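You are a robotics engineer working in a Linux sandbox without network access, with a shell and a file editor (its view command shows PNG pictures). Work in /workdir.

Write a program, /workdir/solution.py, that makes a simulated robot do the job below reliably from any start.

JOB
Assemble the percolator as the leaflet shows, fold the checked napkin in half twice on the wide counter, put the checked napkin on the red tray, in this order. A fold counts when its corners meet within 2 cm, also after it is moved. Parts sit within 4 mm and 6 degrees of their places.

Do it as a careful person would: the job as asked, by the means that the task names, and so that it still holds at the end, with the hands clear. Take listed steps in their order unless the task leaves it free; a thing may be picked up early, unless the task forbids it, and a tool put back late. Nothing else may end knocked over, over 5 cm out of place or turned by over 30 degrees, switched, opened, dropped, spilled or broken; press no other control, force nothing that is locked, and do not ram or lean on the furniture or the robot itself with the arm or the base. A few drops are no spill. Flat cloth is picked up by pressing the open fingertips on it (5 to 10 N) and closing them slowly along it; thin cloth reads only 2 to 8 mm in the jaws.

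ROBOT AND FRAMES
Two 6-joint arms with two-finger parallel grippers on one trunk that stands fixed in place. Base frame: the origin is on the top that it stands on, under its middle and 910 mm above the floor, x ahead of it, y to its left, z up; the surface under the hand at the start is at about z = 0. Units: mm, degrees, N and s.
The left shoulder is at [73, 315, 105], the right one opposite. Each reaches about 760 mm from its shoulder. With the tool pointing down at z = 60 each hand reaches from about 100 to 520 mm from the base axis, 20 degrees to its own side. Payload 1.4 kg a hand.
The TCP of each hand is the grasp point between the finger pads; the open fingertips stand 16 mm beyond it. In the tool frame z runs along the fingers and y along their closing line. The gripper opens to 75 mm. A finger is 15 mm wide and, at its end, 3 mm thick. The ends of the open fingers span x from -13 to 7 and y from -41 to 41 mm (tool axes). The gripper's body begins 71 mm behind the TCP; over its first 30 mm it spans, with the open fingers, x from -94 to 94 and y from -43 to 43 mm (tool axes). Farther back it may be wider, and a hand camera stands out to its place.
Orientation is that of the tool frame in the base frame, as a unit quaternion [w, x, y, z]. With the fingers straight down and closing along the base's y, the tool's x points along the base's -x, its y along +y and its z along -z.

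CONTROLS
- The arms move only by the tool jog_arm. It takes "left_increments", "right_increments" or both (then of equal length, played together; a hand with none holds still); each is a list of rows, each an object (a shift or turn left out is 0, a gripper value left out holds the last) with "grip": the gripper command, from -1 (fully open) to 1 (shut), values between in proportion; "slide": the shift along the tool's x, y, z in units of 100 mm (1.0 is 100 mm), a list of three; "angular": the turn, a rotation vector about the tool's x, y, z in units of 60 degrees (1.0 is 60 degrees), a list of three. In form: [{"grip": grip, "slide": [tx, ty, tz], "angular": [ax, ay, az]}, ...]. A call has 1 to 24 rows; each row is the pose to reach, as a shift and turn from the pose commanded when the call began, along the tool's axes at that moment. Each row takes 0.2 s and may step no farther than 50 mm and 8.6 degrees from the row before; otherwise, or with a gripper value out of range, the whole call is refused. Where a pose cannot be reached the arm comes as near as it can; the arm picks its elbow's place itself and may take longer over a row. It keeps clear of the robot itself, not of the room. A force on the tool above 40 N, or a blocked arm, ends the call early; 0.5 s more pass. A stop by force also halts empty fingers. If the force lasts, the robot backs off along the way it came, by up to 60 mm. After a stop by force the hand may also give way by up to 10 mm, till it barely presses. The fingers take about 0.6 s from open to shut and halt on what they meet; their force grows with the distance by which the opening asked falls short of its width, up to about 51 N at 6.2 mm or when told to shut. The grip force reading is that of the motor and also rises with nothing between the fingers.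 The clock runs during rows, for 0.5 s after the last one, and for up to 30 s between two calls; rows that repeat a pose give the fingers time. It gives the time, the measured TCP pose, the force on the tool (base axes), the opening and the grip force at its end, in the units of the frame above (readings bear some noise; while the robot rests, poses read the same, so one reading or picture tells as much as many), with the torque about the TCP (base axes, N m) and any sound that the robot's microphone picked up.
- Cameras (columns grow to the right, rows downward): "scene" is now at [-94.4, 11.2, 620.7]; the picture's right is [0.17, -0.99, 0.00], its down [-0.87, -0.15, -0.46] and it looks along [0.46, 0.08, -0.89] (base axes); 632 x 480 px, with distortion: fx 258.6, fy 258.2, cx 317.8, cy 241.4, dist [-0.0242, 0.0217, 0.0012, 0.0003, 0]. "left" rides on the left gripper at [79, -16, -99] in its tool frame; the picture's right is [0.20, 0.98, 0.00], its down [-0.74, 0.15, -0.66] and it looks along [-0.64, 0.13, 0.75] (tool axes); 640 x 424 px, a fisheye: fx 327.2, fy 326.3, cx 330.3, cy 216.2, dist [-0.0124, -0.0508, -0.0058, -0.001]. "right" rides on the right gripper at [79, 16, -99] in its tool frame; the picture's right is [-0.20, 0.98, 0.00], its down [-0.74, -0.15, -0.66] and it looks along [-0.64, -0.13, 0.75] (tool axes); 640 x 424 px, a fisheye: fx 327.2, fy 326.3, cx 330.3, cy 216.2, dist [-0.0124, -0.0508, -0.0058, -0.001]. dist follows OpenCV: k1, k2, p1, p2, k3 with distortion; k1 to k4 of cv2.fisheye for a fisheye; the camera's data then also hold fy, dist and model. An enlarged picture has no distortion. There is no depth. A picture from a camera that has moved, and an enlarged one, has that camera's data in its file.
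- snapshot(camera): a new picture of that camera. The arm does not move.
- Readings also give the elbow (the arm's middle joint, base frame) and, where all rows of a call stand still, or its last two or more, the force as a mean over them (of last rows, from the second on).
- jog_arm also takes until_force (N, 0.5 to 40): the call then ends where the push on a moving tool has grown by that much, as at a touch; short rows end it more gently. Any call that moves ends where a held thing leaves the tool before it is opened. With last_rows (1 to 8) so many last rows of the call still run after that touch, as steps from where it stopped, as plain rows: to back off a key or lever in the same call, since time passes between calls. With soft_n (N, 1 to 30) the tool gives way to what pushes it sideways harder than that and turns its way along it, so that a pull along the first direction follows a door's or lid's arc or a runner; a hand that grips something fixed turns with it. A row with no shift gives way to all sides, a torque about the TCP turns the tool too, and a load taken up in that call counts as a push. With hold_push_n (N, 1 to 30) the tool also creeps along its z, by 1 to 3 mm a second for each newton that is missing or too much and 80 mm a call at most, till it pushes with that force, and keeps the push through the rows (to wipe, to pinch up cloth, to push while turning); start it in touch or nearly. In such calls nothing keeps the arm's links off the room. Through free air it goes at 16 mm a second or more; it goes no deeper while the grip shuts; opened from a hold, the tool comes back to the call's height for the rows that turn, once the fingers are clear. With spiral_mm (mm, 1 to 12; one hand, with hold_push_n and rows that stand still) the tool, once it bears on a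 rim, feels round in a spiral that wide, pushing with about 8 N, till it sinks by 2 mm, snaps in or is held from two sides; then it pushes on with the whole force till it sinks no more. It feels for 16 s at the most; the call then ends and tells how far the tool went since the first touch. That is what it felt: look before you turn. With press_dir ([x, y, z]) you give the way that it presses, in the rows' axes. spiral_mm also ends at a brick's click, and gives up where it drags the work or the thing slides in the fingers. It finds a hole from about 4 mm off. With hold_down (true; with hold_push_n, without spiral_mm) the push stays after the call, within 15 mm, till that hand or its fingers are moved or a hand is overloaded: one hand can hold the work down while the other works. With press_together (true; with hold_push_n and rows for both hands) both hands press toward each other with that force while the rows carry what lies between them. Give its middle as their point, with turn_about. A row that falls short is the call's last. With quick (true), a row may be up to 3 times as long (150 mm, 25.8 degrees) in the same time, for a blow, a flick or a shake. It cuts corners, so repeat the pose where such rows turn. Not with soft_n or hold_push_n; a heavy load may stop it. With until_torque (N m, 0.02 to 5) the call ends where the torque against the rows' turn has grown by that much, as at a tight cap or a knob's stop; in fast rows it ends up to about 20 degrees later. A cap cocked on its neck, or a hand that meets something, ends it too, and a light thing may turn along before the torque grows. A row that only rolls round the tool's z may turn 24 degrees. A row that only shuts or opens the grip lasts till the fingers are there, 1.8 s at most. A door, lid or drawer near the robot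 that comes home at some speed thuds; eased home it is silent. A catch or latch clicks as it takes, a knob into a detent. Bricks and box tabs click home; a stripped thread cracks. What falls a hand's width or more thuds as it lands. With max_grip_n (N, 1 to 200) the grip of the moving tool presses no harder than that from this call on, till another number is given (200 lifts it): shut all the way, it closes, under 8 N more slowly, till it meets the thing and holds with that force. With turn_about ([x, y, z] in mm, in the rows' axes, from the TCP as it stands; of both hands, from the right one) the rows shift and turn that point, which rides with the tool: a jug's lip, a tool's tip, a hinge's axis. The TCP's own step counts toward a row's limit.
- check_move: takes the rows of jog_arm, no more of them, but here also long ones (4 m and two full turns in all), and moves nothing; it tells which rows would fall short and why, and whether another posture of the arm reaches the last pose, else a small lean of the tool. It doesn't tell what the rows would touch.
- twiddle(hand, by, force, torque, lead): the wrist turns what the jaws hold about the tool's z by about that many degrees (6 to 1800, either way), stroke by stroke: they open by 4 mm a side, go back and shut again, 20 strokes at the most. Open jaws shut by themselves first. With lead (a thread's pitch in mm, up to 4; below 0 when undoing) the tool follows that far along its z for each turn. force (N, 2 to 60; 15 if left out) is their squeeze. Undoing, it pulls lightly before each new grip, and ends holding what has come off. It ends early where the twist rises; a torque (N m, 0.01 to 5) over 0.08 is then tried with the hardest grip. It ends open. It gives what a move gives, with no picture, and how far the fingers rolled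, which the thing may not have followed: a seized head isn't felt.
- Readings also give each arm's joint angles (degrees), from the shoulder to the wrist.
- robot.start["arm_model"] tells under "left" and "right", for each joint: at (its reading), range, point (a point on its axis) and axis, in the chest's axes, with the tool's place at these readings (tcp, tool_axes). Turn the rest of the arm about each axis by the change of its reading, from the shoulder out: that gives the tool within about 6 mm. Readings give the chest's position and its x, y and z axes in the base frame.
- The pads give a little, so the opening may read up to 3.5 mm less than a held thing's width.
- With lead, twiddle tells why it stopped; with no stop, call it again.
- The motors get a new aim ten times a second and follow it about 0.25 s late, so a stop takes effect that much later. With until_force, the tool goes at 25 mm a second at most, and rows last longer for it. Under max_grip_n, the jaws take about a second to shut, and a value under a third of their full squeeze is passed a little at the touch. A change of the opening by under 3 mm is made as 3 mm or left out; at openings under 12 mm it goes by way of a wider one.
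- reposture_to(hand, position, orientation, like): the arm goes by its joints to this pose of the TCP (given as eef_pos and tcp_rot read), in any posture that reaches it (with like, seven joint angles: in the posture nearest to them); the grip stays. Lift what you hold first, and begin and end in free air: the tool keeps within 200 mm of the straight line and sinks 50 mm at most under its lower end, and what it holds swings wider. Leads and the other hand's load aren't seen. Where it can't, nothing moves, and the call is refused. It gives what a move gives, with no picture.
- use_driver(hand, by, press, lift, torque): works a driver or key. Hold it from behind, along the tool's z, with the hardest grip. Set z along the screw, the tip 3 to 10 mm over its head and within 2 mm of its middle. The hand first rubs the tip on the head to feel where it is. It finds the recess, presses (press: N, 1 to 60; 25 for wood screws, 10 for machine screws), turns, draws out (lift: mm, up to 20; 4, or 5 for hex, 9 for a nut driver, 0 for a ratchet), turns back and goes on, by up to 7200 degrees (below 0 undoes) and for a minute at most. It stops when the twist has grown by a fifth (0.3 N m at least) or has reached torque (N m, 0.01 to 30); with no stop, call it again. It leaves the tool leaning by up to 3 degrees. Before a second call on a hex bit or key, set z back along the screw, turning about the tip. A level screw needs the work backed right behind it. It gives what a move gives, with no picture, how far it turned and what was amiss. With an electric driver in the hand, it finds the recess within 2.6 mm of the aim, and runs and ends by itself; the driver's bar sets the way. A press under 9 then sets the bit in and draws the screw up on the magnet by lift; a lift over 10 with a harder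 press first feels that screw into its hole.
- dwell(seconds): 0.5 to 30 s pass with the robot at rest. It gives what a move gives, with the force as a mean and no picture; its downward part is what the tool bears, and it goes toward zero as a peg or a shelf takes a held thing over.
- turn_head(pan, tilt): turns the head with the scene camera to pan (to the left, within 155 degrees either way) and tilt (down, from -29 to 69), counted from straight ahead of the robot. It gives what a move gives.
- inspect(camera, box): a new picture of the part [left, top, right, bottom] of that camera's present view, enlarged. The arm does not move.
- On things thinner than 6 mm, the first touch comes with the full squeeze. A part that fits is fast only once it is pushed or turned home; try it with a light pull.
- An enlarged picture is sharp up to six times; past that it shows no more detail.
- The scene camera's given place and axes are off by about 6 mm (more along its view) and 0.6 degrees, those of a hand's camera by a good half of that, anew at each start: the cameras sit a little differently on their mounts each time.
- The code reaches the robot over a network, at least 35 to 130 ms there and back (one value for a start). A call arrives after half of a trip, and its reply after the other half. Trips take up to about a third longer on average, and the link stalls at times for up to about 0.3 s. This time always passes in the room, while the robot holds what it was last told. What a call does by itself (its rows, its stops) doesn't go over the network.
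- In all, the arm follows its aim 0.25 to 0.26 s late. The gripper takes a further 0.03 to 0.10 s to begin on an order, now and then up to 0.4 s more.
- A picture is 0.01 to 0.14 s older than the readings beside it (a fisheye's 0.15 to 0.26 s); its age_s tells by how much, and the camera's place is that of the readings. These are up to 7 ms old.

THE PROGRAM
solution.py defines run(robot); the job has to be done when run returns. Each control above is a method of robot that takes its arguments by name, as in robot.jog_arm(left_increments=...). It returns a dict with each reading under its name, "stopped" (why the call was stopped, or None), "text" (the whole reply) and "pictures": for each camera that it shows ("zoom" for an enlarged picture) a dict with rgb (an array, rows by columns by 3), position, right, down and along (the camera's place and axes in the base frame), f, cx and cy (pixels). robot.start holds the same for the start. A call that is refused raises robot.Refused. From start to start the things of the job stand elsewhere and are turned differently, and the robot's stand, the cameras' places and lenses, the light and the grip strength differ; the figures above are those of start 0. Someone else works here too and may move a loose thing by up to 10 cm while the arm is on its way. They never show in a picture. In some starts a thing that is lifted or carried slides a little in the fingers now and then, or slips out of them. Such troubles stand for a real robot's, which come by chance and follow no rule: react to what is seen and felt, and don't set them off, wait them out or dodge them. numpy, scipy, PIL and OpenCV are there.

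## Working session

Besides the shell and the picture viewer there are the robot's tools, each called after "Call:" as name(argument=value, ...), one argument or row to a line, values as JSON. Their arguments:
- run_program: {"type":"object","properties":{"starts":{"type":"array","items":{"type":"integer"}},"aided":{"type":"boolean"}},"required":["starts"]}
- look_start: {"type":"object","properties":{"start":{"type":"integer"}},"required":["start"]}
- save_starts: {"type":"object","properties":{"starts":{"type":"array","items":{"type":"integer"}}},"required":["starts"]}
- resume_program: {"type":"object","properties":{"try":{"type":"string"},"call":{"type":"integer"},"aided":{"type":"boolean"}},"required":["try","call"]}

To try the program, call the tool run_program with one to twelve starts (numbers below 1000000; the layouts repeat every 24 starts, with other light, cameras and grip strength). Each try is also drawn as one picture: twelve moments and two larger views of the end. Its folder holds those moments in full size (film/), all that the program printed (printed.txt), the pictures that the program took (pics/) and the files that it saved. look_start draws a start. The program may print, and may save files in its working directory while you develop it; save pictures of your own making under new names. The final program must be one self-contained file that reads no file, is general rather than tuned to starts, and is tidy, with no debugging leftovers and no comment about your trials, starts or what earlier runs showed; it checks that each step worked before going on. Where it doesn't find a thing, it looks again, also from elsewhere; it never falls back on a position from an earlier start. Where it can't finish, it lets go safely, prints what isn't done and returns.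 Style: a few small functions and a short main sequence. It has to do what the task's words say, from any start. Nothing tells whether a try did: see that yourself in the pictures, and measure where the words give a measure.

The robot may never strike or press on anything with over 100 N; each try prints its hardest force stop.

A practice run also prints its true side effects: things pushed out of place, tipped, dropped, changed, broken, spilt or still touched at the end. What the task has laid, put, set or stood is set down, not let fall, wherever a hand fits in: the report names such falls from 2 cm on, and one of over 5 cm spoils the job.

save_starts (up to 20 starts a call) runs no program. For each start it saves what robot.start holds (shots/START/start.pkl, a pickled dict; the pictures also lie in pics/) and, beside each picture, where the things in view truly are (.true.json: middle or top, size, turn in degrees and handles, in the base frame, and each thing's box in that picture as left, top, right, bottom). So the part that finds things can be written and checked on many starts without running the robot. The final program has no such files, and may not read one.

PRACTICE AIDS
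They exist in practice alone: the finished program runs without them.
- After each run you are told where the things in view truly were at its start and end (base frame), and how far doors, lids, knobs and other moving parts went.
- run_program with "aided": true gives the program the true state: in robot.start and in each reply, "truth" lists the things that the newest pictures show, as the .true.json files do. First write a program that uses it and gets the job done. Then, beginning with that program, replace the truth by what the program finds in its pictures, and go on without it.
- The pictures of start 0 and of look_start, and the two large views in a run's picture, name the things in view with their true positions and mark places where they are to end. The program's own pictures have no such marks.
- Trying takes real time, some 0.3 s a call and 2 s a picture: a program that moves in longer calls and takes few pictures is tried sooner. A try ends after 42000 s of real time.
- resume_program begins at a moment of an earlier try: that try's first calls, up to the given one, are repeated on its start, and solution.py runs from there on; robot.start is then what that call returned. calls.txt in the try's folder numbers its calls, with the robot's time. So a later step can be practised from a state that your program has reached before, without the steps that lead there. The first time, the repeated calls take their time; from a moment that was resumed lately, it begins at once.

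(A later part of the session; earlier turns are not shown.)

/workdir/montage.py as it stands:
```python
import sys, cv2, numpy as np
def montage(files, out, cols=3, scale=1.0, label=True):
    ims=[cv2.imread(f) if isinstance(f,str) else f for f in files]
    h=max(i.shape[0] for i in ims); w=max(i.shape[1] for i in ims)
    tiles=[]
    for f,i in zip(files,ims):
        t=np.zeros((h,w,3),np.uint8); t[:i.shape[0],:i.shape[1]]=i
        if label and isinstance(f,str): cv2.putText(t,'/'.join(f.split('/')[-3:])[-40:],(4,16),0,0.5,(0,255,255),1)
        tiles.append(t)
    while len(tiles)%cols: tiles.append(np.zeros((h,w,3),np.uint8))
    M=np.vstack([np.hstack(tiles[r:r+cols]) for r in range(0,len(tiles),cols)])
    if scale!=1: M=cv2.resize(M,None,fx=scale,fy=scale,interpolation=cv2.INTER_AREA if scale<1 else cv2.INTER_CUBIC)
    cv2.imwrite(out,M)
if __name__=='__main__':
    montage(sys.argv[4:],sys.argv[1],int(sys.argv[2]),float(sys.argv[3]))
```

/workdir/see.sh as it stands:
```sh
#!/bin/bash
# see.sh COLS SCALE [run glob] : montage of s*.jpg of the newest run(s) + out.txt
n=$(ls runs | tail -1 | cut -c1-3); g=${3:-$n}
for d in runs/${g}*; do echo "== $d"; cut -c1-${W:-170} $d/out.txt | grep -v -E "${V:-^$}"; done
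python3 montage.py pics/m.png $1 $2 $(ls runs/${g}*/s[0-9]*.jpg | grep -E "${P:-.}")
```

Call:
run_program(
  starts=[4,28,52],
  aided=true,
)

```text
start 4: the program crashed; ended at 196 s after 132 calls; force stops 0; side effects: microwave door is still touched; picture: runs/052_start4/film.png
truly, at the start (base frame, mm): percolator middle [410.0, 139.0, 58.0], turned -155.0 degrees; pump stem middle [406.0, 322.0, 56.0], turned -88.0 degrees; coil spring middle [348.0, 385.0, 12.0], turned -88.0 degrees; coffee strainer middle [408.0, 449.0, 22.0], turned -88.0 degrees; spreader disc middle [276.0, 445.0, 10.0], turned -88.0 degrees; percolator lid middle [288.0, 321.0, 24.0], turned -88.0 degrees; checked napkin middle [375.0, -202.0, 0.0], its own corners [[186.0, -38.0, 1.0], [214.0, -380.0, 1.0], [555.0, -359.0, 1.0], [527.0, -17.0, 1.0]], 100% lying open; wide counter top [400.0, 20.0, 0.0], turned -90.0 degrees; red tray top [344.0, 381.0, 4.0], turned -88.0 degrees; red tray middle [344.0, 381.0, 6.0], turned -88.0 degrees; microwave door middle [481.0, -543.0, 144.0], turned to 0.0 degrees (shut 0.0, open 100.0); orange t-shirt middle [195.0, 744.0, 2.0], its own corners (two of the hem, then the upper outer ends) [[362.0, 975.0, 2.0], [29.0, 975.0, 2.0], [-57.0, 629.0, 3.0], [447.0, 629.0, 3.0]], the middle of its top edge [195.0, 541.0, 2.0], 100% lying open; microwave time dial middle [236.0, -518.0, 149.0], turned to 0.0 degrees (shut 0.0, open 330.0); microwave stop button middle [258.0, -527.0, 47.0], slid to -0.0 (shut 0.0, open 2.0); microwave start button middle [214.0, -527.0, 47.0], slid to -0.0 (shut 0.0, open 2.0); microwave turntable middle [472.0, -713.0, 49.0], turned to 0.0 degrees (shut 0.0, open 90.0)
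truly, at the end (base frame, mm): percolator middle [410.0, 139.0, 58.0], turned -155.0 degrees; pump stem middle [406.0, 322.0, 56.0], turned -88.0 degrees; coil spring middle [348.0, 385.0, 12.0], turned -88.0 degrees; coffee strainer middle [408.0, 449.0, 22.0], turned -88.0 degrees; spreader disc middle [276.0, 445.0, 10.0], turned -88.0 degrees; percolator lid middle [288.0, 321.0, 24.0], turned -88.0 degrees; checked napkin middle [357.0, -238.0, 2.0], its own corners [[191.0, -58.0, 1.0], [194.0, -397.0, 1.0], [483.0, -422.0, 1.0], [532.0, -82.0, 1.0]], 96% lying open; wide counter top [400.0, 20.0, 0.0], turned -90.0 degrees; red tray top [344.0, 381.0, 4.0], turned -88.0 degrees; microwave start button middle [214.0, -527.0, 47.0], slid to -0.0 (shut 0.0, open 2.0); microwave time dial middle [236.0, -518.0, 149.0], turned to 0.0 degrees (shut 0.0, open 330.0); microwave door middle [481.0, -543.0, 144.0], turned to -0.0 degrees (shut 0.0, open 100.0); microwave turntable middle [472.0, -713.0, 49.0], turned to 0.0 degrees (shut 0.0, open 90.0); toaster cancel button middle [-10.0, -545.0, 38.0], slid to -0.0 (shut 0.0, open 2.0); red tray middle [344.0, 381.0, 6.0], turned -88.0 degrees; glass dish middle [425.0, -728.0, 296.0], turned 180.0 degrees
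truly, parts that move: microwave door turns from 0 (shut) to 100 (open) degrees: 0 at the start, 0 to 0 on the way, -0 at the end; microwave time dial turns from 0 (shut) to 330 (open) degrees: 0 at the start, 0 to 0 on the way, 0 at the end; microwave stop button slides from 0 (shut) to 2 (open) mm: -0 at the start, -0 to -0 on the way, -0 at the end; microwave start button slides from 0 (shut) to 2 (open) mm: -0 at the start, -0 to -0 on the way, -0 at the end; microwave turntable turns from 0 (shut) to 90 (open) degrees: 0 at the start, 0 to 0 on the way, 0 at the end; toaster cancel button slides from 0 (shut) to 2 (open) mm: -0 at the start, -0 to -0 on the way, -0 at the end
Traceback (most recent call last):
  File "solution.py", line 1361, in run
    for s in range(-20, 21, 5): trial(rig, N, s, 14, w)
                                ~~~~~^^^^^^^^^^^^^^^^^^
  File "solution.py", line 1345, in trial
    N.check([arm], .5); rig.go({arm: shift(T, UP * 30)}, width=w, step=25); N.check([arm], .5)
                                                                            ~~~~~~~^^^^^^^^^^^
  File "solution.py", line 1047, in check
    raise Trouble('the napkin is not where it was seen')
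<run_path>.Trouble: the napkin is not where it was seen

start 28: the program crashed; ended at 279 s after 167 calls; force stops 1, the hardest at 40 N; side effects: microwave door is still touched; picture: runs/052_start28/film.png
truly, at the start (base frame, mm): percolator middle [410.0, 139.0, 58.0], turned -155.0 degrees; pump stem middle [406.0, 322.0, 56.0], turned -88.0 degrees; coil spring middle [348.0, 385.0, 12.0], turned -88.0 degrees; coffee strainer middle [408.0, 449.0, 22.0], turned -88.0 degrees; spreader disc middle [276.0, 445.0, 10.0], turned -88.0 degrees; percolator lid middle [288.0, 321.0, 24.0], turned -88.0 degrees; checked napkin middle [375.0, -202.0, 0.0], its own corners [[186.0, -38.0, 1.0], [214.0, -380.0, 1.0], [555.0, -359.0, 1.0], [527.0, -17.0, 1.0]], 100% lying open; wide counter top [400.0, 20.0, 0.0], turned -90.0 degrees; red tray top [344.0, 381.0, 4.0], turned -88.0 degrees; red tray middle [344.0, 381.0, 6.0], turned -88.0 degrees; microwave door middle [481.0, -543.0, 144.0], turned to 0.0 degrees (shut 0.0, open 100.0); orange t-shirt middle [195.0, 744.0, 2.0], its own corners (two of the hem, then the upper outer ends) [[362.0, 975.0, 2.0], [29.0, 975.0, 2.0], [-57.0, 629.0, 3.0], [447.0, 629.0, 3.0]], the middle of its top edge [195.0, 541.0, 2.0], 100% lying open; microwave time dial middle [236.0, -518.0, 149.0], turned to 0.0 degrees (shut 0.0, open 330.0); microwave stop button middle [258.0, -527.0, 47.0], slid to -0.0 (shut 0.0, open 2.0); microwave start button middle [214.0, -527.0, 47.0], slid to -0.0 (shut 0.0, open 2.0); microwave turntable middle [472.0, -713.0, 49.0], turned to 0.0 degrees (shut 0.0, open 90.0)
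truly, at the end (base frame, mm): percolator middle [410.0, 139.0, 58.0], turned -155.0 degrees; pump stem middle [406.0, 322.0, 56.0], turned -88.0 degrees; coil spring middle [348.0, 385.0, 12.0], turned -88.0 degrees; coffee strainer middle [408.0, 449.0, 22.0], turned -88.0 degrees; spreader disc middle [276.0, 445.0, 10.0], turned -88.0 degrees; percolator lid middle [288.0, 321.0, 24.0], turned -88.0 degrees; checked napkin middle [366.0, -280.0, 3.0], its own corners [[195.0, -119.0, 1.0], [273.0, -451.0, 1.0], [464.0, -463.0, 1.0], [533.0, -133.0, 1.0]], 82% lying open; wide counter top [400.0, 20.0, 0.0], turned -90.0 degrees; red tray top [344.0, 381.0, 4.0], turned -88.0 degrees; microwave door middle [481.0, -543.0, 144.0], turned to -0.0 degrees (shut 0.0, open 100.0); microwave time dial middle [236.0, -518.0, 149.0], turned to 0.0 degrees (shut 0.0, open 330.0); microwave stop button middle [258.0, -527.0, 47.0], slid to -0.0 (shut 0.0, open 2.0); microwave start button middle [214.0, -527.0, 47.0], slid to -0.0 (shut 0.0, open 2.0); microwave turntable middle [472.0, -713.0, 49.0], turned to 0.0 degrees (shut 0.0, open 90.0); glass dish middle [425.0, -728.0, 296.0], turned 180.0 degrees; red tray middle [344.0, 381.0, 6.0], turned -88.0 degrees
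truly, parts that move: microwave door turns from 0 (shut) to 100 (open) degrees: 0 at the start, 0 to 0 on the way, -0 at the end; microwave time dial turns from 0 (shut) to 330 (open) degrees: 0 at the start, 0 to 0 on the way, 0 at the end; microwave stop button slides from 0 (shut) to 2 (open) mm: -0 at the start, -0 to -0 on the way, -0 at the end; microwave start button slides from 0 (shut) to 2 (open) mm: -0 at the start, -0 to -0 on the way, -0 at the end; microwave turntable turns from 0 (shut) to 90 (open) degrees: 0 at the start, 0 to 0 on the way, 0 at the end; toaster cancel button slides from 0 (shut) to 2 (open) mm: -0 at the start, -0 to -0 on the way, -0 at the end
Traceback (most recent call last):
  File "solution.py", line 1361, in run
    for s in range(-20, 21, 5): trial(rig, N, s, 14, w)
                                ~~~~~^^^^^^^^^^^^^^^^^^
  File "solution.py", line 1343, in trial
    rig.go({arm: arm.swing(arm.raised(T, 200))}, width=75); rig.go({arm: arm.raised(T, 110)})
                                                            ~~~~~~^^^^^^^^^^^^^^^^^^^^^^^^^^^
  File "solution.py", line 394, in go
    self.jog({arm: [jog_row(inv(origin[k]) @ row[k], width) for row in batch] for k, arm in enumerate(arms)},
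    ~~~~~~~~^^^^^^^^^^^^^^^^^^^^^^^^^^^^^^^^^^^^^^^^^^^^^^^^^^^^^^^^^^^^^^^^^^^^^^^^^^^^^^^^^^^^^^^^^^^^^^^^^
  File "solution.py", line 380, in jog
    raise Trouble(reply['stopped'])
<run_path>.Trouble: stopped in row 3 (right hand): the force on the tool passed its limit at 40 N (the readings are from after the stop); the commanded pose is now the measured one

start 52: the program ran to its end; ended at 270 s after 199 calls; force stops 0; side effects: none; picture: runs/052_start52/film.png
truly, at the start (base frame, mm): percolator middle [410.0, 139.0, 58.0], turned -155.0 degrees; pump stem middle [406.0, 322.0, 56.0], turned -88.0 degrees; coil spring middle [348.0, 385.0, 12.0], turned -88.0 degrees; coffee strainer middle [408.0, 449.0, 22.0], turned -88.0 degrees; spreader disc middle [276.0, 445.0, 10.0], turned -88.0 degrees; percolator lid middle [288.0, 321.0, 24.0], turned -88.0 degrees; checked napkin middle [375.0, -202.0, 0.0], its own corners [[186.0, -38.0, 1.0], [214.0, -380.0, 1.0], [555.0, -359.0, 1.0], [527.0, -17.0, 1.0]], 100% lying open; wide counter top [400.0, 20.0, 0.0], turned -90.0 degrees; red tray top [344.0, 381.0, 4.0], turned -88.0 degrees; red tray middle [344.0, 381.0, 6.0], turned -88.0 degrees; microwave door middle [481.0, -543.0, 144.0], turned to 0.0 degrees (shut 0.0, open 100.0); orange t-shirt middle [195.0, 744.0, 2.0], its own corners (two of the hem, then the upper outer ends) [[362.0, 975.0, 2.0], [29.0, 975.0, 2.0], [-57.0, 629.0, 3.0], [447.0, 629.0, 3.0]], the middle of its top edge [195.0, 541.0, 2.0], 100% lying open; microwave time dial middle [236.0, -518.0, 149.0], turned to 0.0 degrees (shut 0.0, open 330.0); microwave stop button middle [258.0, -527.0, 47.0], slid to -0.0 (shut 0.0, open 2.0); microwave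 start button middle [214.0, -527.0, 47.0], slid to -0.0 (shut 0.0, open 2.0); microwave turntable middle [472.0, -713.0, 49.0], turned to 0.0 degrees (shut 0.0, open 90.0)
truly, at the end (base frame, mm): percolator middle [410.0, 139.0, 58.0], turned -155.0 degrees; pump stem middle [406.0, 322.0, 56.0], turned -88.0 degrees; coil spring middle [348.0, 385.0, 12.0], turned -88.0 degrees; coffee strainer middle [408.0, 449.0, 22.0], turned -88.0 degrees; spreader disc middle [276.0, 445.0, 10.0], turned -88.0 degrees; percolator lid middle [288.0, 321.0, 24.0], turned -88.0 degrees; checked napkin middle [381.0, -274.0, 1.0], its own corners [[192.0, -113.0, 1.0], [241.0, -453.0, 1.0], [548.0, -433.0, 1.0], [533.0, -94.0, 1.0]], 99% lying open; wide counter top [400.0, 20.0, 0.0], turned -90.0 degrees; red tray top [344.0, 381.0, 4.0], turned -88.0 degrees; microwave door middle [481.0, -543.0, 144.0], turned to -0.0 degrees (shut 0.0, open 100.0); microwave time dial middle [236.0, -518.0, 149.0], turned to 0.0 degrees (shut 0.0, open 330.0); microwave stop button middle [258.0, -527.0, 47.0], slid to -0.0 (shut 0.0, open 2.0); microwave start button middle [214.0, -527.0, 47.0], slid to -0.0 (shut 0.0, open 2.0); glass dish middle [425.0, -728.0, 296.0], turned 180.0 degrees; microwave turntable middle [472.0, -713.0, 49.0], turned to 0.0 degrees (shut 0.0, open 90.0); red tray middle [344.0, 381.0, 6.0], turned -88.0 degrees
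truly, parts that move: microwave door turns from 0 (shut) to 100 (open) degrees: 0 at the start, 0 to 0 on the way, -0 at the end; microwave time dial turns from 0 (shut) to 330 (open) degrees: 0 at the start, 0 to 0 on the way, 0 at the end; microwave stop button slides from 0 (shut) to 2 (open) mm: -0 at the start, -0 to -0 on the way, -0 at the end; microwave start button slides from 0 (shut) to 2 (open) mm: -0 at the start, -0 to -0 on the way, -0 at the end; microwave turntable turns from 0 (shut) to 90 (open) degrees: 0 at the start, 0 to 0 on the way, 0 at the end; toaster cancel button slides from 0 (shut) to 2 (open) mm: -0 at the start, -0 to -0 on the way, -0 at the end
```

```bash
cd /workdir && V='^(mount)' P='_f.jpg' W=100 ./see.sh 6 0.42
```

```text
== runs/052_start28
0 14 62 at 2 tilt 0.5 w 2.9 [ 45. -23.] z 27 rest -24 15
-20 14 62 at 2 tilt 0.8 w 1.8 [ 33. -27.] z 19 rest -23 18
-15 14 62 at 2 tilt 0.4 w 2.2 [ 24. -18.] z 32 rest -20 27
-10 14 62 at 2 tilt 0.5 w 2.0 [ 17. -30.] z 26 rest -2 28
-5 14 62 at 3 tilt 0.4 w 2.0 [ 25. -28.] z 29 rest -26 30
0 14 62 at 3 tilt 0.4 w 2.2 [ 34. -31.] z 41 rest -36 32
5 14 62 at 3 tilt 0.6 w 2.2 [ 24. -16.] z 40 rest -16 34
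10 14 62 at 1 tilt 1.5 w 9.7 [ -5. -22.] z 31 rest -3 26
NOTE stopped in row 3 (right hand): the force on the tool passed its limit at 40 N (the readings are
== runs/052_start4
0 14 50 at 2 tilt 0.8 w 1.9 [ 29. -16.] z 17 rest -11 10
-20 14 50 at 2 tilt 0.7 w 1.9 [ 23. -14.] z 17 rest -0 10
-15 14 50 at 1 tilt 0.8 w 1.9 [ 23. -14.] z 17 rest 1 10
-10 14 50 at 4 tilt 0.1 w 1.9 [ 29. -21.] z 18 rest -16 15
-5 14 50 at 3 tilt 0.5 w 2.2 [ 29. -52.] z 20 rest -48 20
0 14 50 at 2 tilt 0.8 w 1.8 [15. 10.] z 18 rest 23 18
cal r [-0. -1. 3. -1. 0. 0.] 0.71 0.91
== runs/052_start52
0 14 40 at 1 tilt 0.8 w 2.0 [ 31. -13.] z 15 rest -32 14
-20 14 40 at 2 tilt 0.8 w 2.0 [ 8. -11.] z 17 rest 13 12
-15 14 40 at 3 tilt 0.8 w 2.0 [24. -6.] z 17 rest 2 12
-10 14 40 at 2 tilt 1.0 w 1.7 [24. -9.] z 19 rest -1 12
-5 14 40 at 2 tilt 0.9 w 2.0 [ 17. -11.] z 15 rest -18 16
0 14 40 at 1 tilt 0.8 w 1.7 [ 30. -16.] z 25 rest -26 24
5 14 40 at 1 tilt 1.0 w 2.0 [25. -6.] z 24 rest -7 29
10 14 40 at 0 tilt 0.7 w 2.0 [-11. -14.] z 19 rest 11 22
15 14 40 at 0 tilt 0.3 w 2.0 [ 8. -15.] z 18 rest 7 21
20 14 40 at 2 tilt 1.0 w 1.7 [ -5. -10.] z 16 rest 16 15
```

```bash
cd /workdir; ls; ls dev dev/src; wc -l dev/src/*
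```

```text
dev
layouts.txt
montage.py
pics
runs
see.sh
sh.py
shots
show.sh
solution.py
start0
dev:
__pycache__
asm.py
base.py
build.py
cal.pkl
cal0.pkl
cal1.pkl
cal2.pkl
cal4.pkl
cal_0.pkl
cal_12.pkl
cal_19.pkl
cal_2.pkl
cal_28.pkl
cal_4.pkl
cal_9.pkl
calls.py
cam.py
dims.py
ed.py
errs.py
fing.py
kin.py
layouts.py
lib.py
m_asm.py
m_c1.py
m_c2.py
m_f1.py
m_f2.py
m_k1.py
m_k2.py
m_k3.py
m_lib.py
m_p1.py
m_t.py
off.py
ov.py
parts.py
play.py
pnp.pkl
pnp.py
pnp2.pkl
pnp2.py
reg.pkl
reg.py
rig.py
rings.py
src
src_ctx5
src_ctx7a
t1.py
t2.py
t3.py
t4.py
t5.py
t6.py
t7.py
tune.py
tune2.py

dev/src:
a_geometry.py
b_robot.py
c_parts.py
d_assembly.py
e_cloth_vision.py
f_folding.py
g_delivery.py
z_main.py
  192 dev/src/a_geometry.py
  255 dev/src/b_robot.py
  168 dev/src/c_parts.py
  245 dev/src/d_assembly.py
  116 dev/src/e_cloth_vision.py
  203 dev/src/f_folding.py
  125 dev/src/g_delivery.py
   22 dev/src/z_main.py
 1326 total
```

View /workdir/pics/m.png

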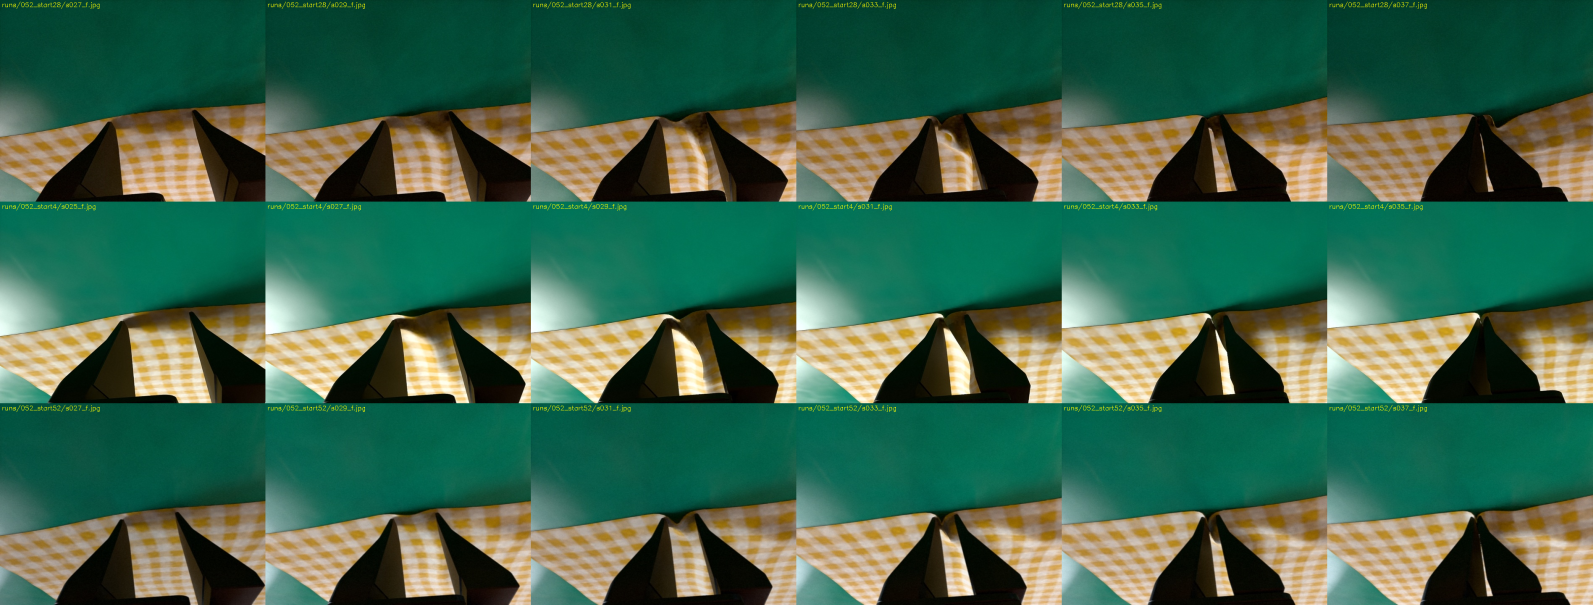

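```bash
cd /workdir; cat dev/src/a_geometry.py dev/src/b_robot.py
```

```text
"""Assemble the percolator, fold the checked napkin twice and lay it on the red tray."""
import os, pickle  # dbg
import re
from collections import namedtuple
from contextlib import suppress

import cv2
import numpy as np
from scipy.ndimage import grey_erosion, uniform_filter1d
from scipy.spatial.transform import Rotation

UP = np.array([0.0, 0.0, 1.0])
FLAT = np.array([1.0, 1.0, 0.0])


class Trouble(Exception):
    """A step went wrong in a way that may be worth another attempt."""


def attempt(step, *arguments, tries):
    """Do a step, beginning it anew after trouble."""
    for left in reversed(range(tries)):
        try:
            return step(*arguments)
        except Trouble as trouble:
            say('TROUBLE', step.__name__, trouble)  # dbg
            if not left:
                raise
            print(f'Trying again: {trouble}')


QUIET = [0]  # dbg
def say(*a):  # dbg
    with np.printoptions(precision=1, suppress=True, linewidth=200), open('asm.txt' if QUIET[0] else 'out.txt', 'a') as f:  # dbg
        print(' '.join(' '.join(f'{x:.2f}' if isinstance(x, (float, np.floating)) else str(x) for x in a).split()), file=f)  # dbg
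# ---------------------------------------------------------------- geometry

def rigid(R=np.eye(3), p=(0, 0, 0)):
    T = np.eye(4)
    T[:3, :3], T[:3, 3] = R, p
    return T


def inv(T):
    return rigid(T[:3, :3].T, -T[:3, :3].T @ T[:3, 3])


def apply(T, points):
    return np.asarray(points, float) @ T[:3, :3].T + T[:3, 3]


def rotvec(v):
    return Rotation.from_rotvec(v).as_matrix()


def turn_of(R):
    return Rotation.from_matrix(R).as_rotvec()


def about_z(degrees):
    return rotvec(UP * np.radians(degrees))


def norm(v):
    return np.linalg.norm(v, axis=-1)


def unit(v):
    return np.asarray(v, float) / np.linalg.norm(v)


def heading(v):
    return np.degrees(np.arctan2(v[1], v[0]))


def towards(degrees):
    return about_z(degrees)[:, 0]


def at_height(p, z):
    return np.array([p[0], p[1], z], float)


def shift(T, d):
    return rigid(T[:3, :3], T[:3, 3] + d)


def gap(A, B):
    """Shift and turn (base axes) that lead from pose A to pose B."""
    return np.r_[B[:3, 3] - A[:3, 3], turn_of(B[:3, :3] @ A[:3, :3].T)]


def nudge(T, d):
    return rigid(rotvec(d[3:]) @ T[:3, :3], T[:3, 3] + d[:3])


def line(A, B, step):
    d = gap(A, B)
    n = int(norm(d[:3]) / step) + 1
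    return [nudge(A, d * (i + 1) / n) for i in range(n)]


def circle(centre, radius, n=24):
    a = np.linspace(0, 2 * np.pi, n, endpoint=False)
    return np.asarray(centre, float) + radius * np.c_[np.cos(a), np.sin(a), 0 * a]


def lattice(*axes):
    return np.array(np.meshgrid(*axes, indexing='ij'), float).reshape(len(axes), -1).T


def plane(lo, hi, z, res):
    x, y = np.meshgrid(np.arange(lo[0], hi[0], res), np.arange(lo[1], hi[1], res), indexing='ij')
    return np.dstack([x, y, 0 * x + z])


TIP = np.array([-3.0, 0.0, 16.0])  # between the fingertips, in the tool frame


def tips_at(p, yaw, lean=0):
    """Tool pose with the fingertips at p, pointing down but leaning towards yaw."""
    R = Rotation.from_euler('ZY', [yaw, 180 - lean], degrees=True).as_matrix()
    return rigid(R, np.asarray(p, float) - R @ TIP)


def tilted(T, way, degrees):
    """The tool pose T, turned about its fingertips so that it points more that way."""
    R = rotvec(np.cross(way, UP) * np.radians(degrees)) @ T[:3, :3]
    return rigid(R, apply(T, TIP) - R @ TIP)


# ---------------------------------------------------------------- pictures

def sample(image, uv):
    """The image's values at the pixels uv; NaN outside it."""
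    uv = np.asarray(uv, np.float32)
    return cv2.remap(image, uv[..., 0], uv[..., 1], cv2.INTER_LINEAR,
                     borderMode=cv2.BORDER_CONSTANT, borderValue=(np.nan,) * 4)


def blur(image, sigma):
    return cv2.GaussianBlur(image.astype(np.float32), (0, 0), sigma)


class View:
    """A picture with its camera, and a mask of what is hidden by the hand or its load."""

    def __init__(self, picture):
        self.rgb = picture['rgb'].astype(np.float32)
        self.hidden = np.zeros(self.rgb.shape[:2], np.uint8)
        self.f = np.array([picture['f'], picture.get('fy', picture['f'])])
        self.centre = np.array([picture['cx'], picture['cy']])
        self.model, self.k = picture.get('model'), picture.get('dist')
        axes = np.array([picture['right'], picture['down'], picture['along']]).T
        self.pose = rigid(Rotation.from_matrix(axes).as_matrix(), picture['position'])

    @property
    def eye(self):
        return self.pose[:3, 3]

    def pixels(self, points):
        c, k = (np.asarray(points, float) - self.eye) @ self.pose[:3, :3], self.k
        if self.model == 'fisheye':
            r = np.hypot(c[..., 0], c[..., 1]) + 1e-9
            t = np.arctan2(r, c[..., 2])
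            xy = c[..., :2] * (t * np.polyval([*k[::-1], 1], np.minimum(t, 1.3) ** 2) / r)[..., None]
        else:
            xy = c[..., :2] / np.maximum(c[..., 2:], 1e-3)
            if self.model == 'radial':
                r2 = np.sum(xy * xy, -1, keepdims=True)
                p = np.array([k[3], k[2]])
                xy = xy * (np.polyval([k[4], k[1], k[0], 1], r2) + 2 * (xy @ p)[..., None]) + p * r2
        return xy * self.f + self.centre

    def box(self, points):
        """The part of the picture that holds these points."""
        uv, size = self.pixels(points), np.array(self.rgb.shape[1::-1])
        lo = np.clip(uv.min(0), 0, size - 60)
        return [int(u) for u in (*lo, *np.clip(uv.max(0), lo + 60, size))]

    def hide(self, points):
        hull = cv2.convexHull(np.clip(self.pixels(points), -3000, 3000).astype(np.int32))
        cv2.fillConvexPoly(self.hidden, hull, 1)

    def top_down(self, grid):
        """The colours at the points of a level grid; NaN where they aren't seen."""
        image = sample(np.where(self.hidden[..., None] > 0, np.float32('nan'), self.rgb), self.pixels(grid))
        d = grid - self.eye
        image[(-d[..., 2] < 0.25 * norm(d)) | (d @ self.pose[:3, 2] < 0.45 * norm(d))] = np.nan
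        return image


# ---------------------------------------------------------------- the robot

JOINTS = [0, 1, 3, 4, 5, 6]  # the joints that move
DRIFT = np.diag(np.r_[np.full(6, np.radians(0.15)), 2, 2, 2] ** 2)
FINGER = np.array([(x, y, z) for z, xs, ys in ((17.5, (7, -9), (-1, 3.5)), (-45, (8, -60), (-1.5, 20)))
                   for x in xs for y in ys])
FINGER_OUTLINES = [  # (y, z) of the open fingers' edges as the left camera sees them against the tool's plane x = 0
    np.array([(-53.9, -23.2), (-46.9, -4.7), (-44.4, 10.3), (-42.4, 23.3), (-40.9, 24.1),
              (-39.4, 23.3), (-36.7, 10.3), (-34.9, -4.7), (-33.7, -23.2)]),
    np.array([(27, -23.2), (30.7, -4.7), (35, 11.5), (41, 22.8), (43.2, 24.8),
              (44.7, 23.5), (46.7, 11.5), (49.7, -4.7), (57, -21.2)])]
HAND_BALLS = np.array([(-15, 22, -25, 24), (-15, -22, -25, 24), (-25, 30, -85, 30), (-25, -30, -85, 30),
                       (-44, 0, -125, 42), (30, 0, -120, 15), (80, 0, -114, 32)], float)


def read_pose(reply, side):
    w, x, y, z = reply[side + '_tcp_rot']
    return rigid(Rotation.from_quat([x, y, z, w]).as_matrix(), reply[side + '_eef_pos'])


class Arm:
    """One arm. Its true pose is the read one with joint offsets and a shift that are learnt from pictures."""

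    def __init__(self, rig, side):
        start = rig.robot.start
        model, chest = start['arm_model'][side], np.array(start['chest position'])
        self.rig, self.side, self.sign = rig, side, 1 if side == 'left' else -1
        self.zero, self.limits = np.radians(model['at'])[JOINTS], np.radians(model['range'])[JOINTS]
        self.points = np.array(model['point'])[JOINTS] + chest
        self.axes = np.array([unit(model['axis'][j]) for j in JOINTS])
        self.tool = rigid(Rotation.from_matrix(np.array(model['tool_axes']).T).as_matrix(), model['tcp'] + chest)
        self.base = self.points[0] * FLAT
        self.lens = View(start['pictures'][side])
        self.camera = inv(read_pose(start, side)) @ self.lens.pose
        self.offsets, self.bias, self.mount = np.zeros(6), np.zeros(3), np.zeros(3)
        self.cov = np.diag(np.r_[np.radians([1.5, 2, 2, 4, 3, 4]), 8, 8, 3] ** 2)

    def chain(self, q):
        """The tool's pose, its Jacobian and the joints' places at the angles q."""
        T, axes, points = np.eye(4), [], []
        for axis, point, angle in zip(self.axes, self.points, q - self.zero):
            axes.append(T[:3, :3] @ axis)
            points.append(apply(T, point))
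            R = rotvec(axis * angle)
            T = T @ rigid(R, point - R @ point)
        T = T @ self.tool
        return T, np.c_[np.cross(axes, T[:3, 3] - points), axes].T, np.array(points)

    def invert(self, T, q):
        weight = np.array([1, 1, 1, 200, 200, 200])
        for _ in range(40):
            now, J, _ = self.chain(q)
            e, J = gap(now, T) * weight, J * weight[:, None]
            if np.abs(e).max() < 0.05:
                break
            dq = np.linalg.solve(J.T @ J + 25 * np.eye(6), J.T @ e)
            q = q + dq * min(1, 0.4 / np.abs(dq).max())
        return q, np.abs(e).max() < 0.5

    def solve(self, T):
        """The joint readings for the true pose T, and the degrees they have to spare."""
        q, found = self.invert(shift(T, -self.bias), np.radians([self.bearing(T[:3, 3]), 25, 80, 70, 90, 0]))
        q = q - self.offsets
        return q, np.degrees(min(*(q - self.limits[:, 0]), *(self.limits[:, 1] - q))) if found else -99

    def update(self, reply):
        self.read, self.width = read_pose(reply, self.side), reply[self.side + '_width']
        self.q = self.invert(self.read, np.radians(reply[self.side + '_joint angles'])[JOINTS])[0]

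    @property
    def pose(self):
        return shift(self.chain(self.q + self.offsets)[0], self.bias)

    @property
    def tip(self):
        return apply(self.pose, TIP)

    def bearing(self, p):
        return heading(p - self.base)

    def raised(self, T, z):
        """The pose T with its tips at the height z, leaning outward by as much more as the joints need."""
        p = at_height(apply(T, TIP), z)
        for angle in np.arange(0, 90, 2):
            pose = tilted(shift(T, p - apply(T, TIP)), towards(self.bearing(p)), angle)
            if self.solve(pose)[1] > 3:
                return pose
        raise Trouble(f'the {self.side} hand cannot reach {np.round(p)}')

    def swing(self, goal):
        """A path to the goal that curves round the arm's base."""
        ends = [(self.bearing(T[:3, 3]), norm((T[:3, 3] - self.base)[:2]), T[2, 3]) for T in (self.pose, goal)]
        first, last = (about_z(-end[0]) @ T[:3, :3] for end, T in zip(ends, (self.pose, goal)))
        turn = turn_of(last @ first.T)
        return [rigid(about_z(a) @ rotvec(turn * i / 4) @ first, self.base + r * towards(a) + UP * z)
                for i, (a, r, z) in enumerate(np.linspace(*ends, 5))][1:]

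    def clearance(self, T, posts=()):
        """The room (mm) between the hand at T and its own arm or the posts (place, radius, top), and the hand as balls."""
        q, spare = self.solve(T)
        shoulder, elbow, *wrist = self.chain(q)[2][1:5]
        balls, radii = np.vstack([apply(T, HAND_BALLS[:, :3]), wrist]), np.r_[HAND_BALLS[:, 3], 45, 42]
        link = elbow - shoulder
        along = np.clip((balls - shoulder) @ link / (link @ link), 0, 1)
        room = [norm(balls - shoulder - along[:, None] * link) - 36]
        for place, radius, top in (*posts, (self.base, 58, 150)):
            room.append(np.hypot(np.maximum(norm((balls - place)[:, :2]) - radius, 0), np.maximum(balls[:, 2] - top, 0)))
        return np.min(room - radii) if spare > 2 else spare - 100, np.c_[balls, radii]

    def sensitivity(self, p):
        """How the place and turn of the hand at the point p depend on the offsets and the shift."""
        T, J, _ = self.chain(self.q + self.offsets)
        J[:3] += np.cross(J[3:].T, p - T[:3, 3]).T
        return np.c_[J, np.eye(6, 3)]

    def learn(self, p, error, sigma):
        """Kalman update with the seen error of the hand's place and turn at the point p."""
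        H, cov = self.sensitivity(p), self.cov + DRIFT
        gain = cov @ H.T @ np.linalg.inv(H @ cov @ H.T + np.diag(sigma) ** 2)
        step = gain @ error
        self.offsets, self.bias, self.cov = self.offsets + step[:6], self.bias + step[6:], cov - gain @ H @ cov

    def learn_height(self, p, z, sigma):
        self.learn(p, [0, 0, z - p[2], 0, 0, 0], [99, 99, sigma, 1, 1, 1])

    def look(self, points=None):
        """A picture of the hand's camera, enlarged on the points if there are any."""
        robot = self.rig.robot
        self.lens.pose = self.pose @ shift(self.camera, self.mount)
        if points is None:
            view = View(robot.snapshot(camera=self.side)['pictures'][self.side])
        else:
            view = View(robot.inspect(camera=self.side, box=self.lens.box(points))['pictures']['zoom'])
        view.pose = self.pose @ shift(inv(self.read) @ view.pose, self.mount)
        for sign in (-1, 1):
            view.hide(apply(self.pose, (FINGER + [0, self.width / 2, 0]) * [1, sign, 1]))
        return view

    def find_mount(self):
        """Work out where the camera sits from where it shows the fully open fingers."""
        view, mirror = self.look(), np.array([1, self.sign, 1])
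        grid = np.roll(plane((-75, -45), (75, 40), 0, 0.25), 1, -1) * mirror
        image = np.sqrt(np.nan_to_num(sample(view.rgb, view.pixels(apply(self.pose, grid)))))
        gy, gz = np.gradient(cv2.GaussianBlur(image, (0, 0), 1.5), axis=(0, 1))
        eye, rows, values = apply(inv(self.pose), view.eye), [], []
        for outline in FINGER_OUTLINES:
            score = 0
            for a, b in zip(outline, outline[1:]):
                t = unit(b - a)
                edge = np.sqrt(norm(gy * t[1] - gz * t[0])) - 0.5 * np.sqrt(norm(gy * t[0] + gz * t[1]))
                for i, j in np.round((np.linspace(a, b, 10)[1:-1] + [75, 45]) * 4).astype(int):
                    score = score + edge[i - 48:i + 49, j - 48:j + 49]
            seen = np.array(np.unravel_index(cv2.GaussianBlur(score, (0, 0), 1).argmax(), score.shape)) / 4 - 12
            ray = unit(np.r_[0, outline[4] + seen] * mirror - eye)
            rows.append(np.eye(3) - np.outer(ray, ray))
            values.append(rows[-1] @ (np.r_[0, outline[4]] * mirror - eye))
        A, b = np.vstack(rows), np.concatenate(values)
        move = np.linalg.solve(A.T @ A + 0.0025 * np.eye(3), A.T @ b)
        say('mount', self.side, move, np.abs(A @ move - b).max())  # dbg
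        if np.abs(A @ move - b).max() > 0.8:
            return False
        self.mount = self.mount + move
        return True


class Rig:
    """Both arms and the scene camera."""

    def __init__(self, robot):
        self.robot, self.clicked = robot, False
        self.arms = self.left, self.right = Arm(self, 'left'), Arm(self, 'right')
        self.lens = View(robot.start['pictures']['scene'])
        for arm in self.arms:
            arm.update(robot.start)

    def jog(self, rows, **options):
        try:
            reply = self.robot.jog_arm(**{arm.side + '_increments': r for arm, r in rows.items()}, **options)
        except self.robot.Refused as refusal:
            say('REFUSED', str(refusal)[:200])  # dbg
            raise Trouble(str(refusal))
        for arm in self.arms:
            arm.update(reply)
        self.clicked |= bool(re.search('^heard.*(snap|click)', reply['text'], re.MULTILINE))
        notes = [l[:230] for l in reply['text'].split('\n') if 'reach' in l or 'leant' in l or l.startswith('heard')]  # dbg
        if reply['stopped'] or notes: say('NOTE', str(reply['stopped'])[:130], notes)  # dbg
        if reply['stopped']:
            raise Trouble(reply['stopped'])

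    def go(self, paths, step=40, turn=8, width=None, **options):
        """Lead the arms together through their true poses, by at most `step` mm and `turn` degrees a row."""
        arms = list(paths)
        origin = now = [arm.read for arm in arms]
        rows = []
        for goals in zip(*(path if isinstance(path, list) else [path] for path in paths.values())):
            gaps = np.array([gap(T, arm.chain(arm.solve(goal)[0])[0]) for arm, T, goal in zip(arms, now, goals)])
            n = int(max(*norm(gaps[:, :3]) / step, *np.degrees(norm(gaps[:, 3:])) / turn)) + 1
            rows += [[nudge(T, d * (i + 1) / n) for T, d in zip(now, gaps)] for i in range(n)]
            now = rows[-1]
        for i in range(0, len(rows), 24):
            batch = rows[i:i + 24]
            self.jog({arm: [jog_row(inv(origin[k]) @ row[k], width) for row in batch] for k, arm in enumerate(arms)},
                     **options)
            origin = batch[-1]

    def settle(self, goals, tolerance=1.5, **options):
        """Go to the goals, and make up for what the soft joints fall short by."""
        self.go(goals, **options)
        for _ in range(2):
            short = {arm: T for arm, T in goals.items()
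                     if norm(gap(arm.pose, T) * [1, 1, 1, 100, 100, 100]) > tolerance}
            if short:
                self.go(short)

    def jaws(self, arm, *widths):
        self.jog({arm: [jog_row(np.eye(4), width) for width in widths]})

    def push(self, arm, force, rows, **options):
        """Press straight down with that force for so many rows."""
        self.jog({arm: [jog_row(np.eye(4), None)] * rows}, hold_push_n=force, press_dir=downward(arm), **options)

    def touch(self, arm, z, force=3, rows=5):
        """Lower the fingertips on to a surface at the height z, and learn the hand's height from it."""
        self.push(arm, force, rows)
        corners = apply(arm.pose, lattice((-8, 6), (-arm.width / 2, arm.width / 2), [16]))
        say('  touch', arm.side, corners[:, 2].min() - z)  # dbg
        arm.learn_height(corners[corners[:, 2].argmin()], z, 0.3)

    def rise(self, arm, z):
        """Take the hand straight up to the height z, leaning it as far as that needs."""
        if arm.tip[2] < z:
            self.go({arm: [arm.raised(arm.pose, h) for h in np.linspace(arm.tip[2], z, 4)[1:]]}, step=25)

    def park(self):
        """Hold the hands high, out of the scene camera's way."""
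        goals = {arm: tips_at(arm.base + [280, 0, 375], 0, 70) for arm in self.arms}
        self.go({arm: arm.swing(T) for arm, T in goals.items() if norm(gap(arm.pose, T)[:3]) > 30}, step=45)

    def scene(self, xs, ys, zs=(0,)):
        """An enlarged picture of the scene camera that holds this region."""
        return View(self.robot.inspect(camera='scene', box=self.lens.box(lattice(xs, ys, zs)))['pictures']['zoom'])


def downward(*arms):
    """The way down in the tools' axes."""
    return unit(-sum(arm.pose[2, :3] for arm in arms)).tolist()


def jog_row(T, width):
    row = {'slide': (T[:3, 3] / 100).tolist(), 'angular': (np.degrees(turn_of(T[:3, :3])) / 60).tolist()}
    if width is not None:
        row['grip'] = float(1 - 2 * width / 75)
    return row
```

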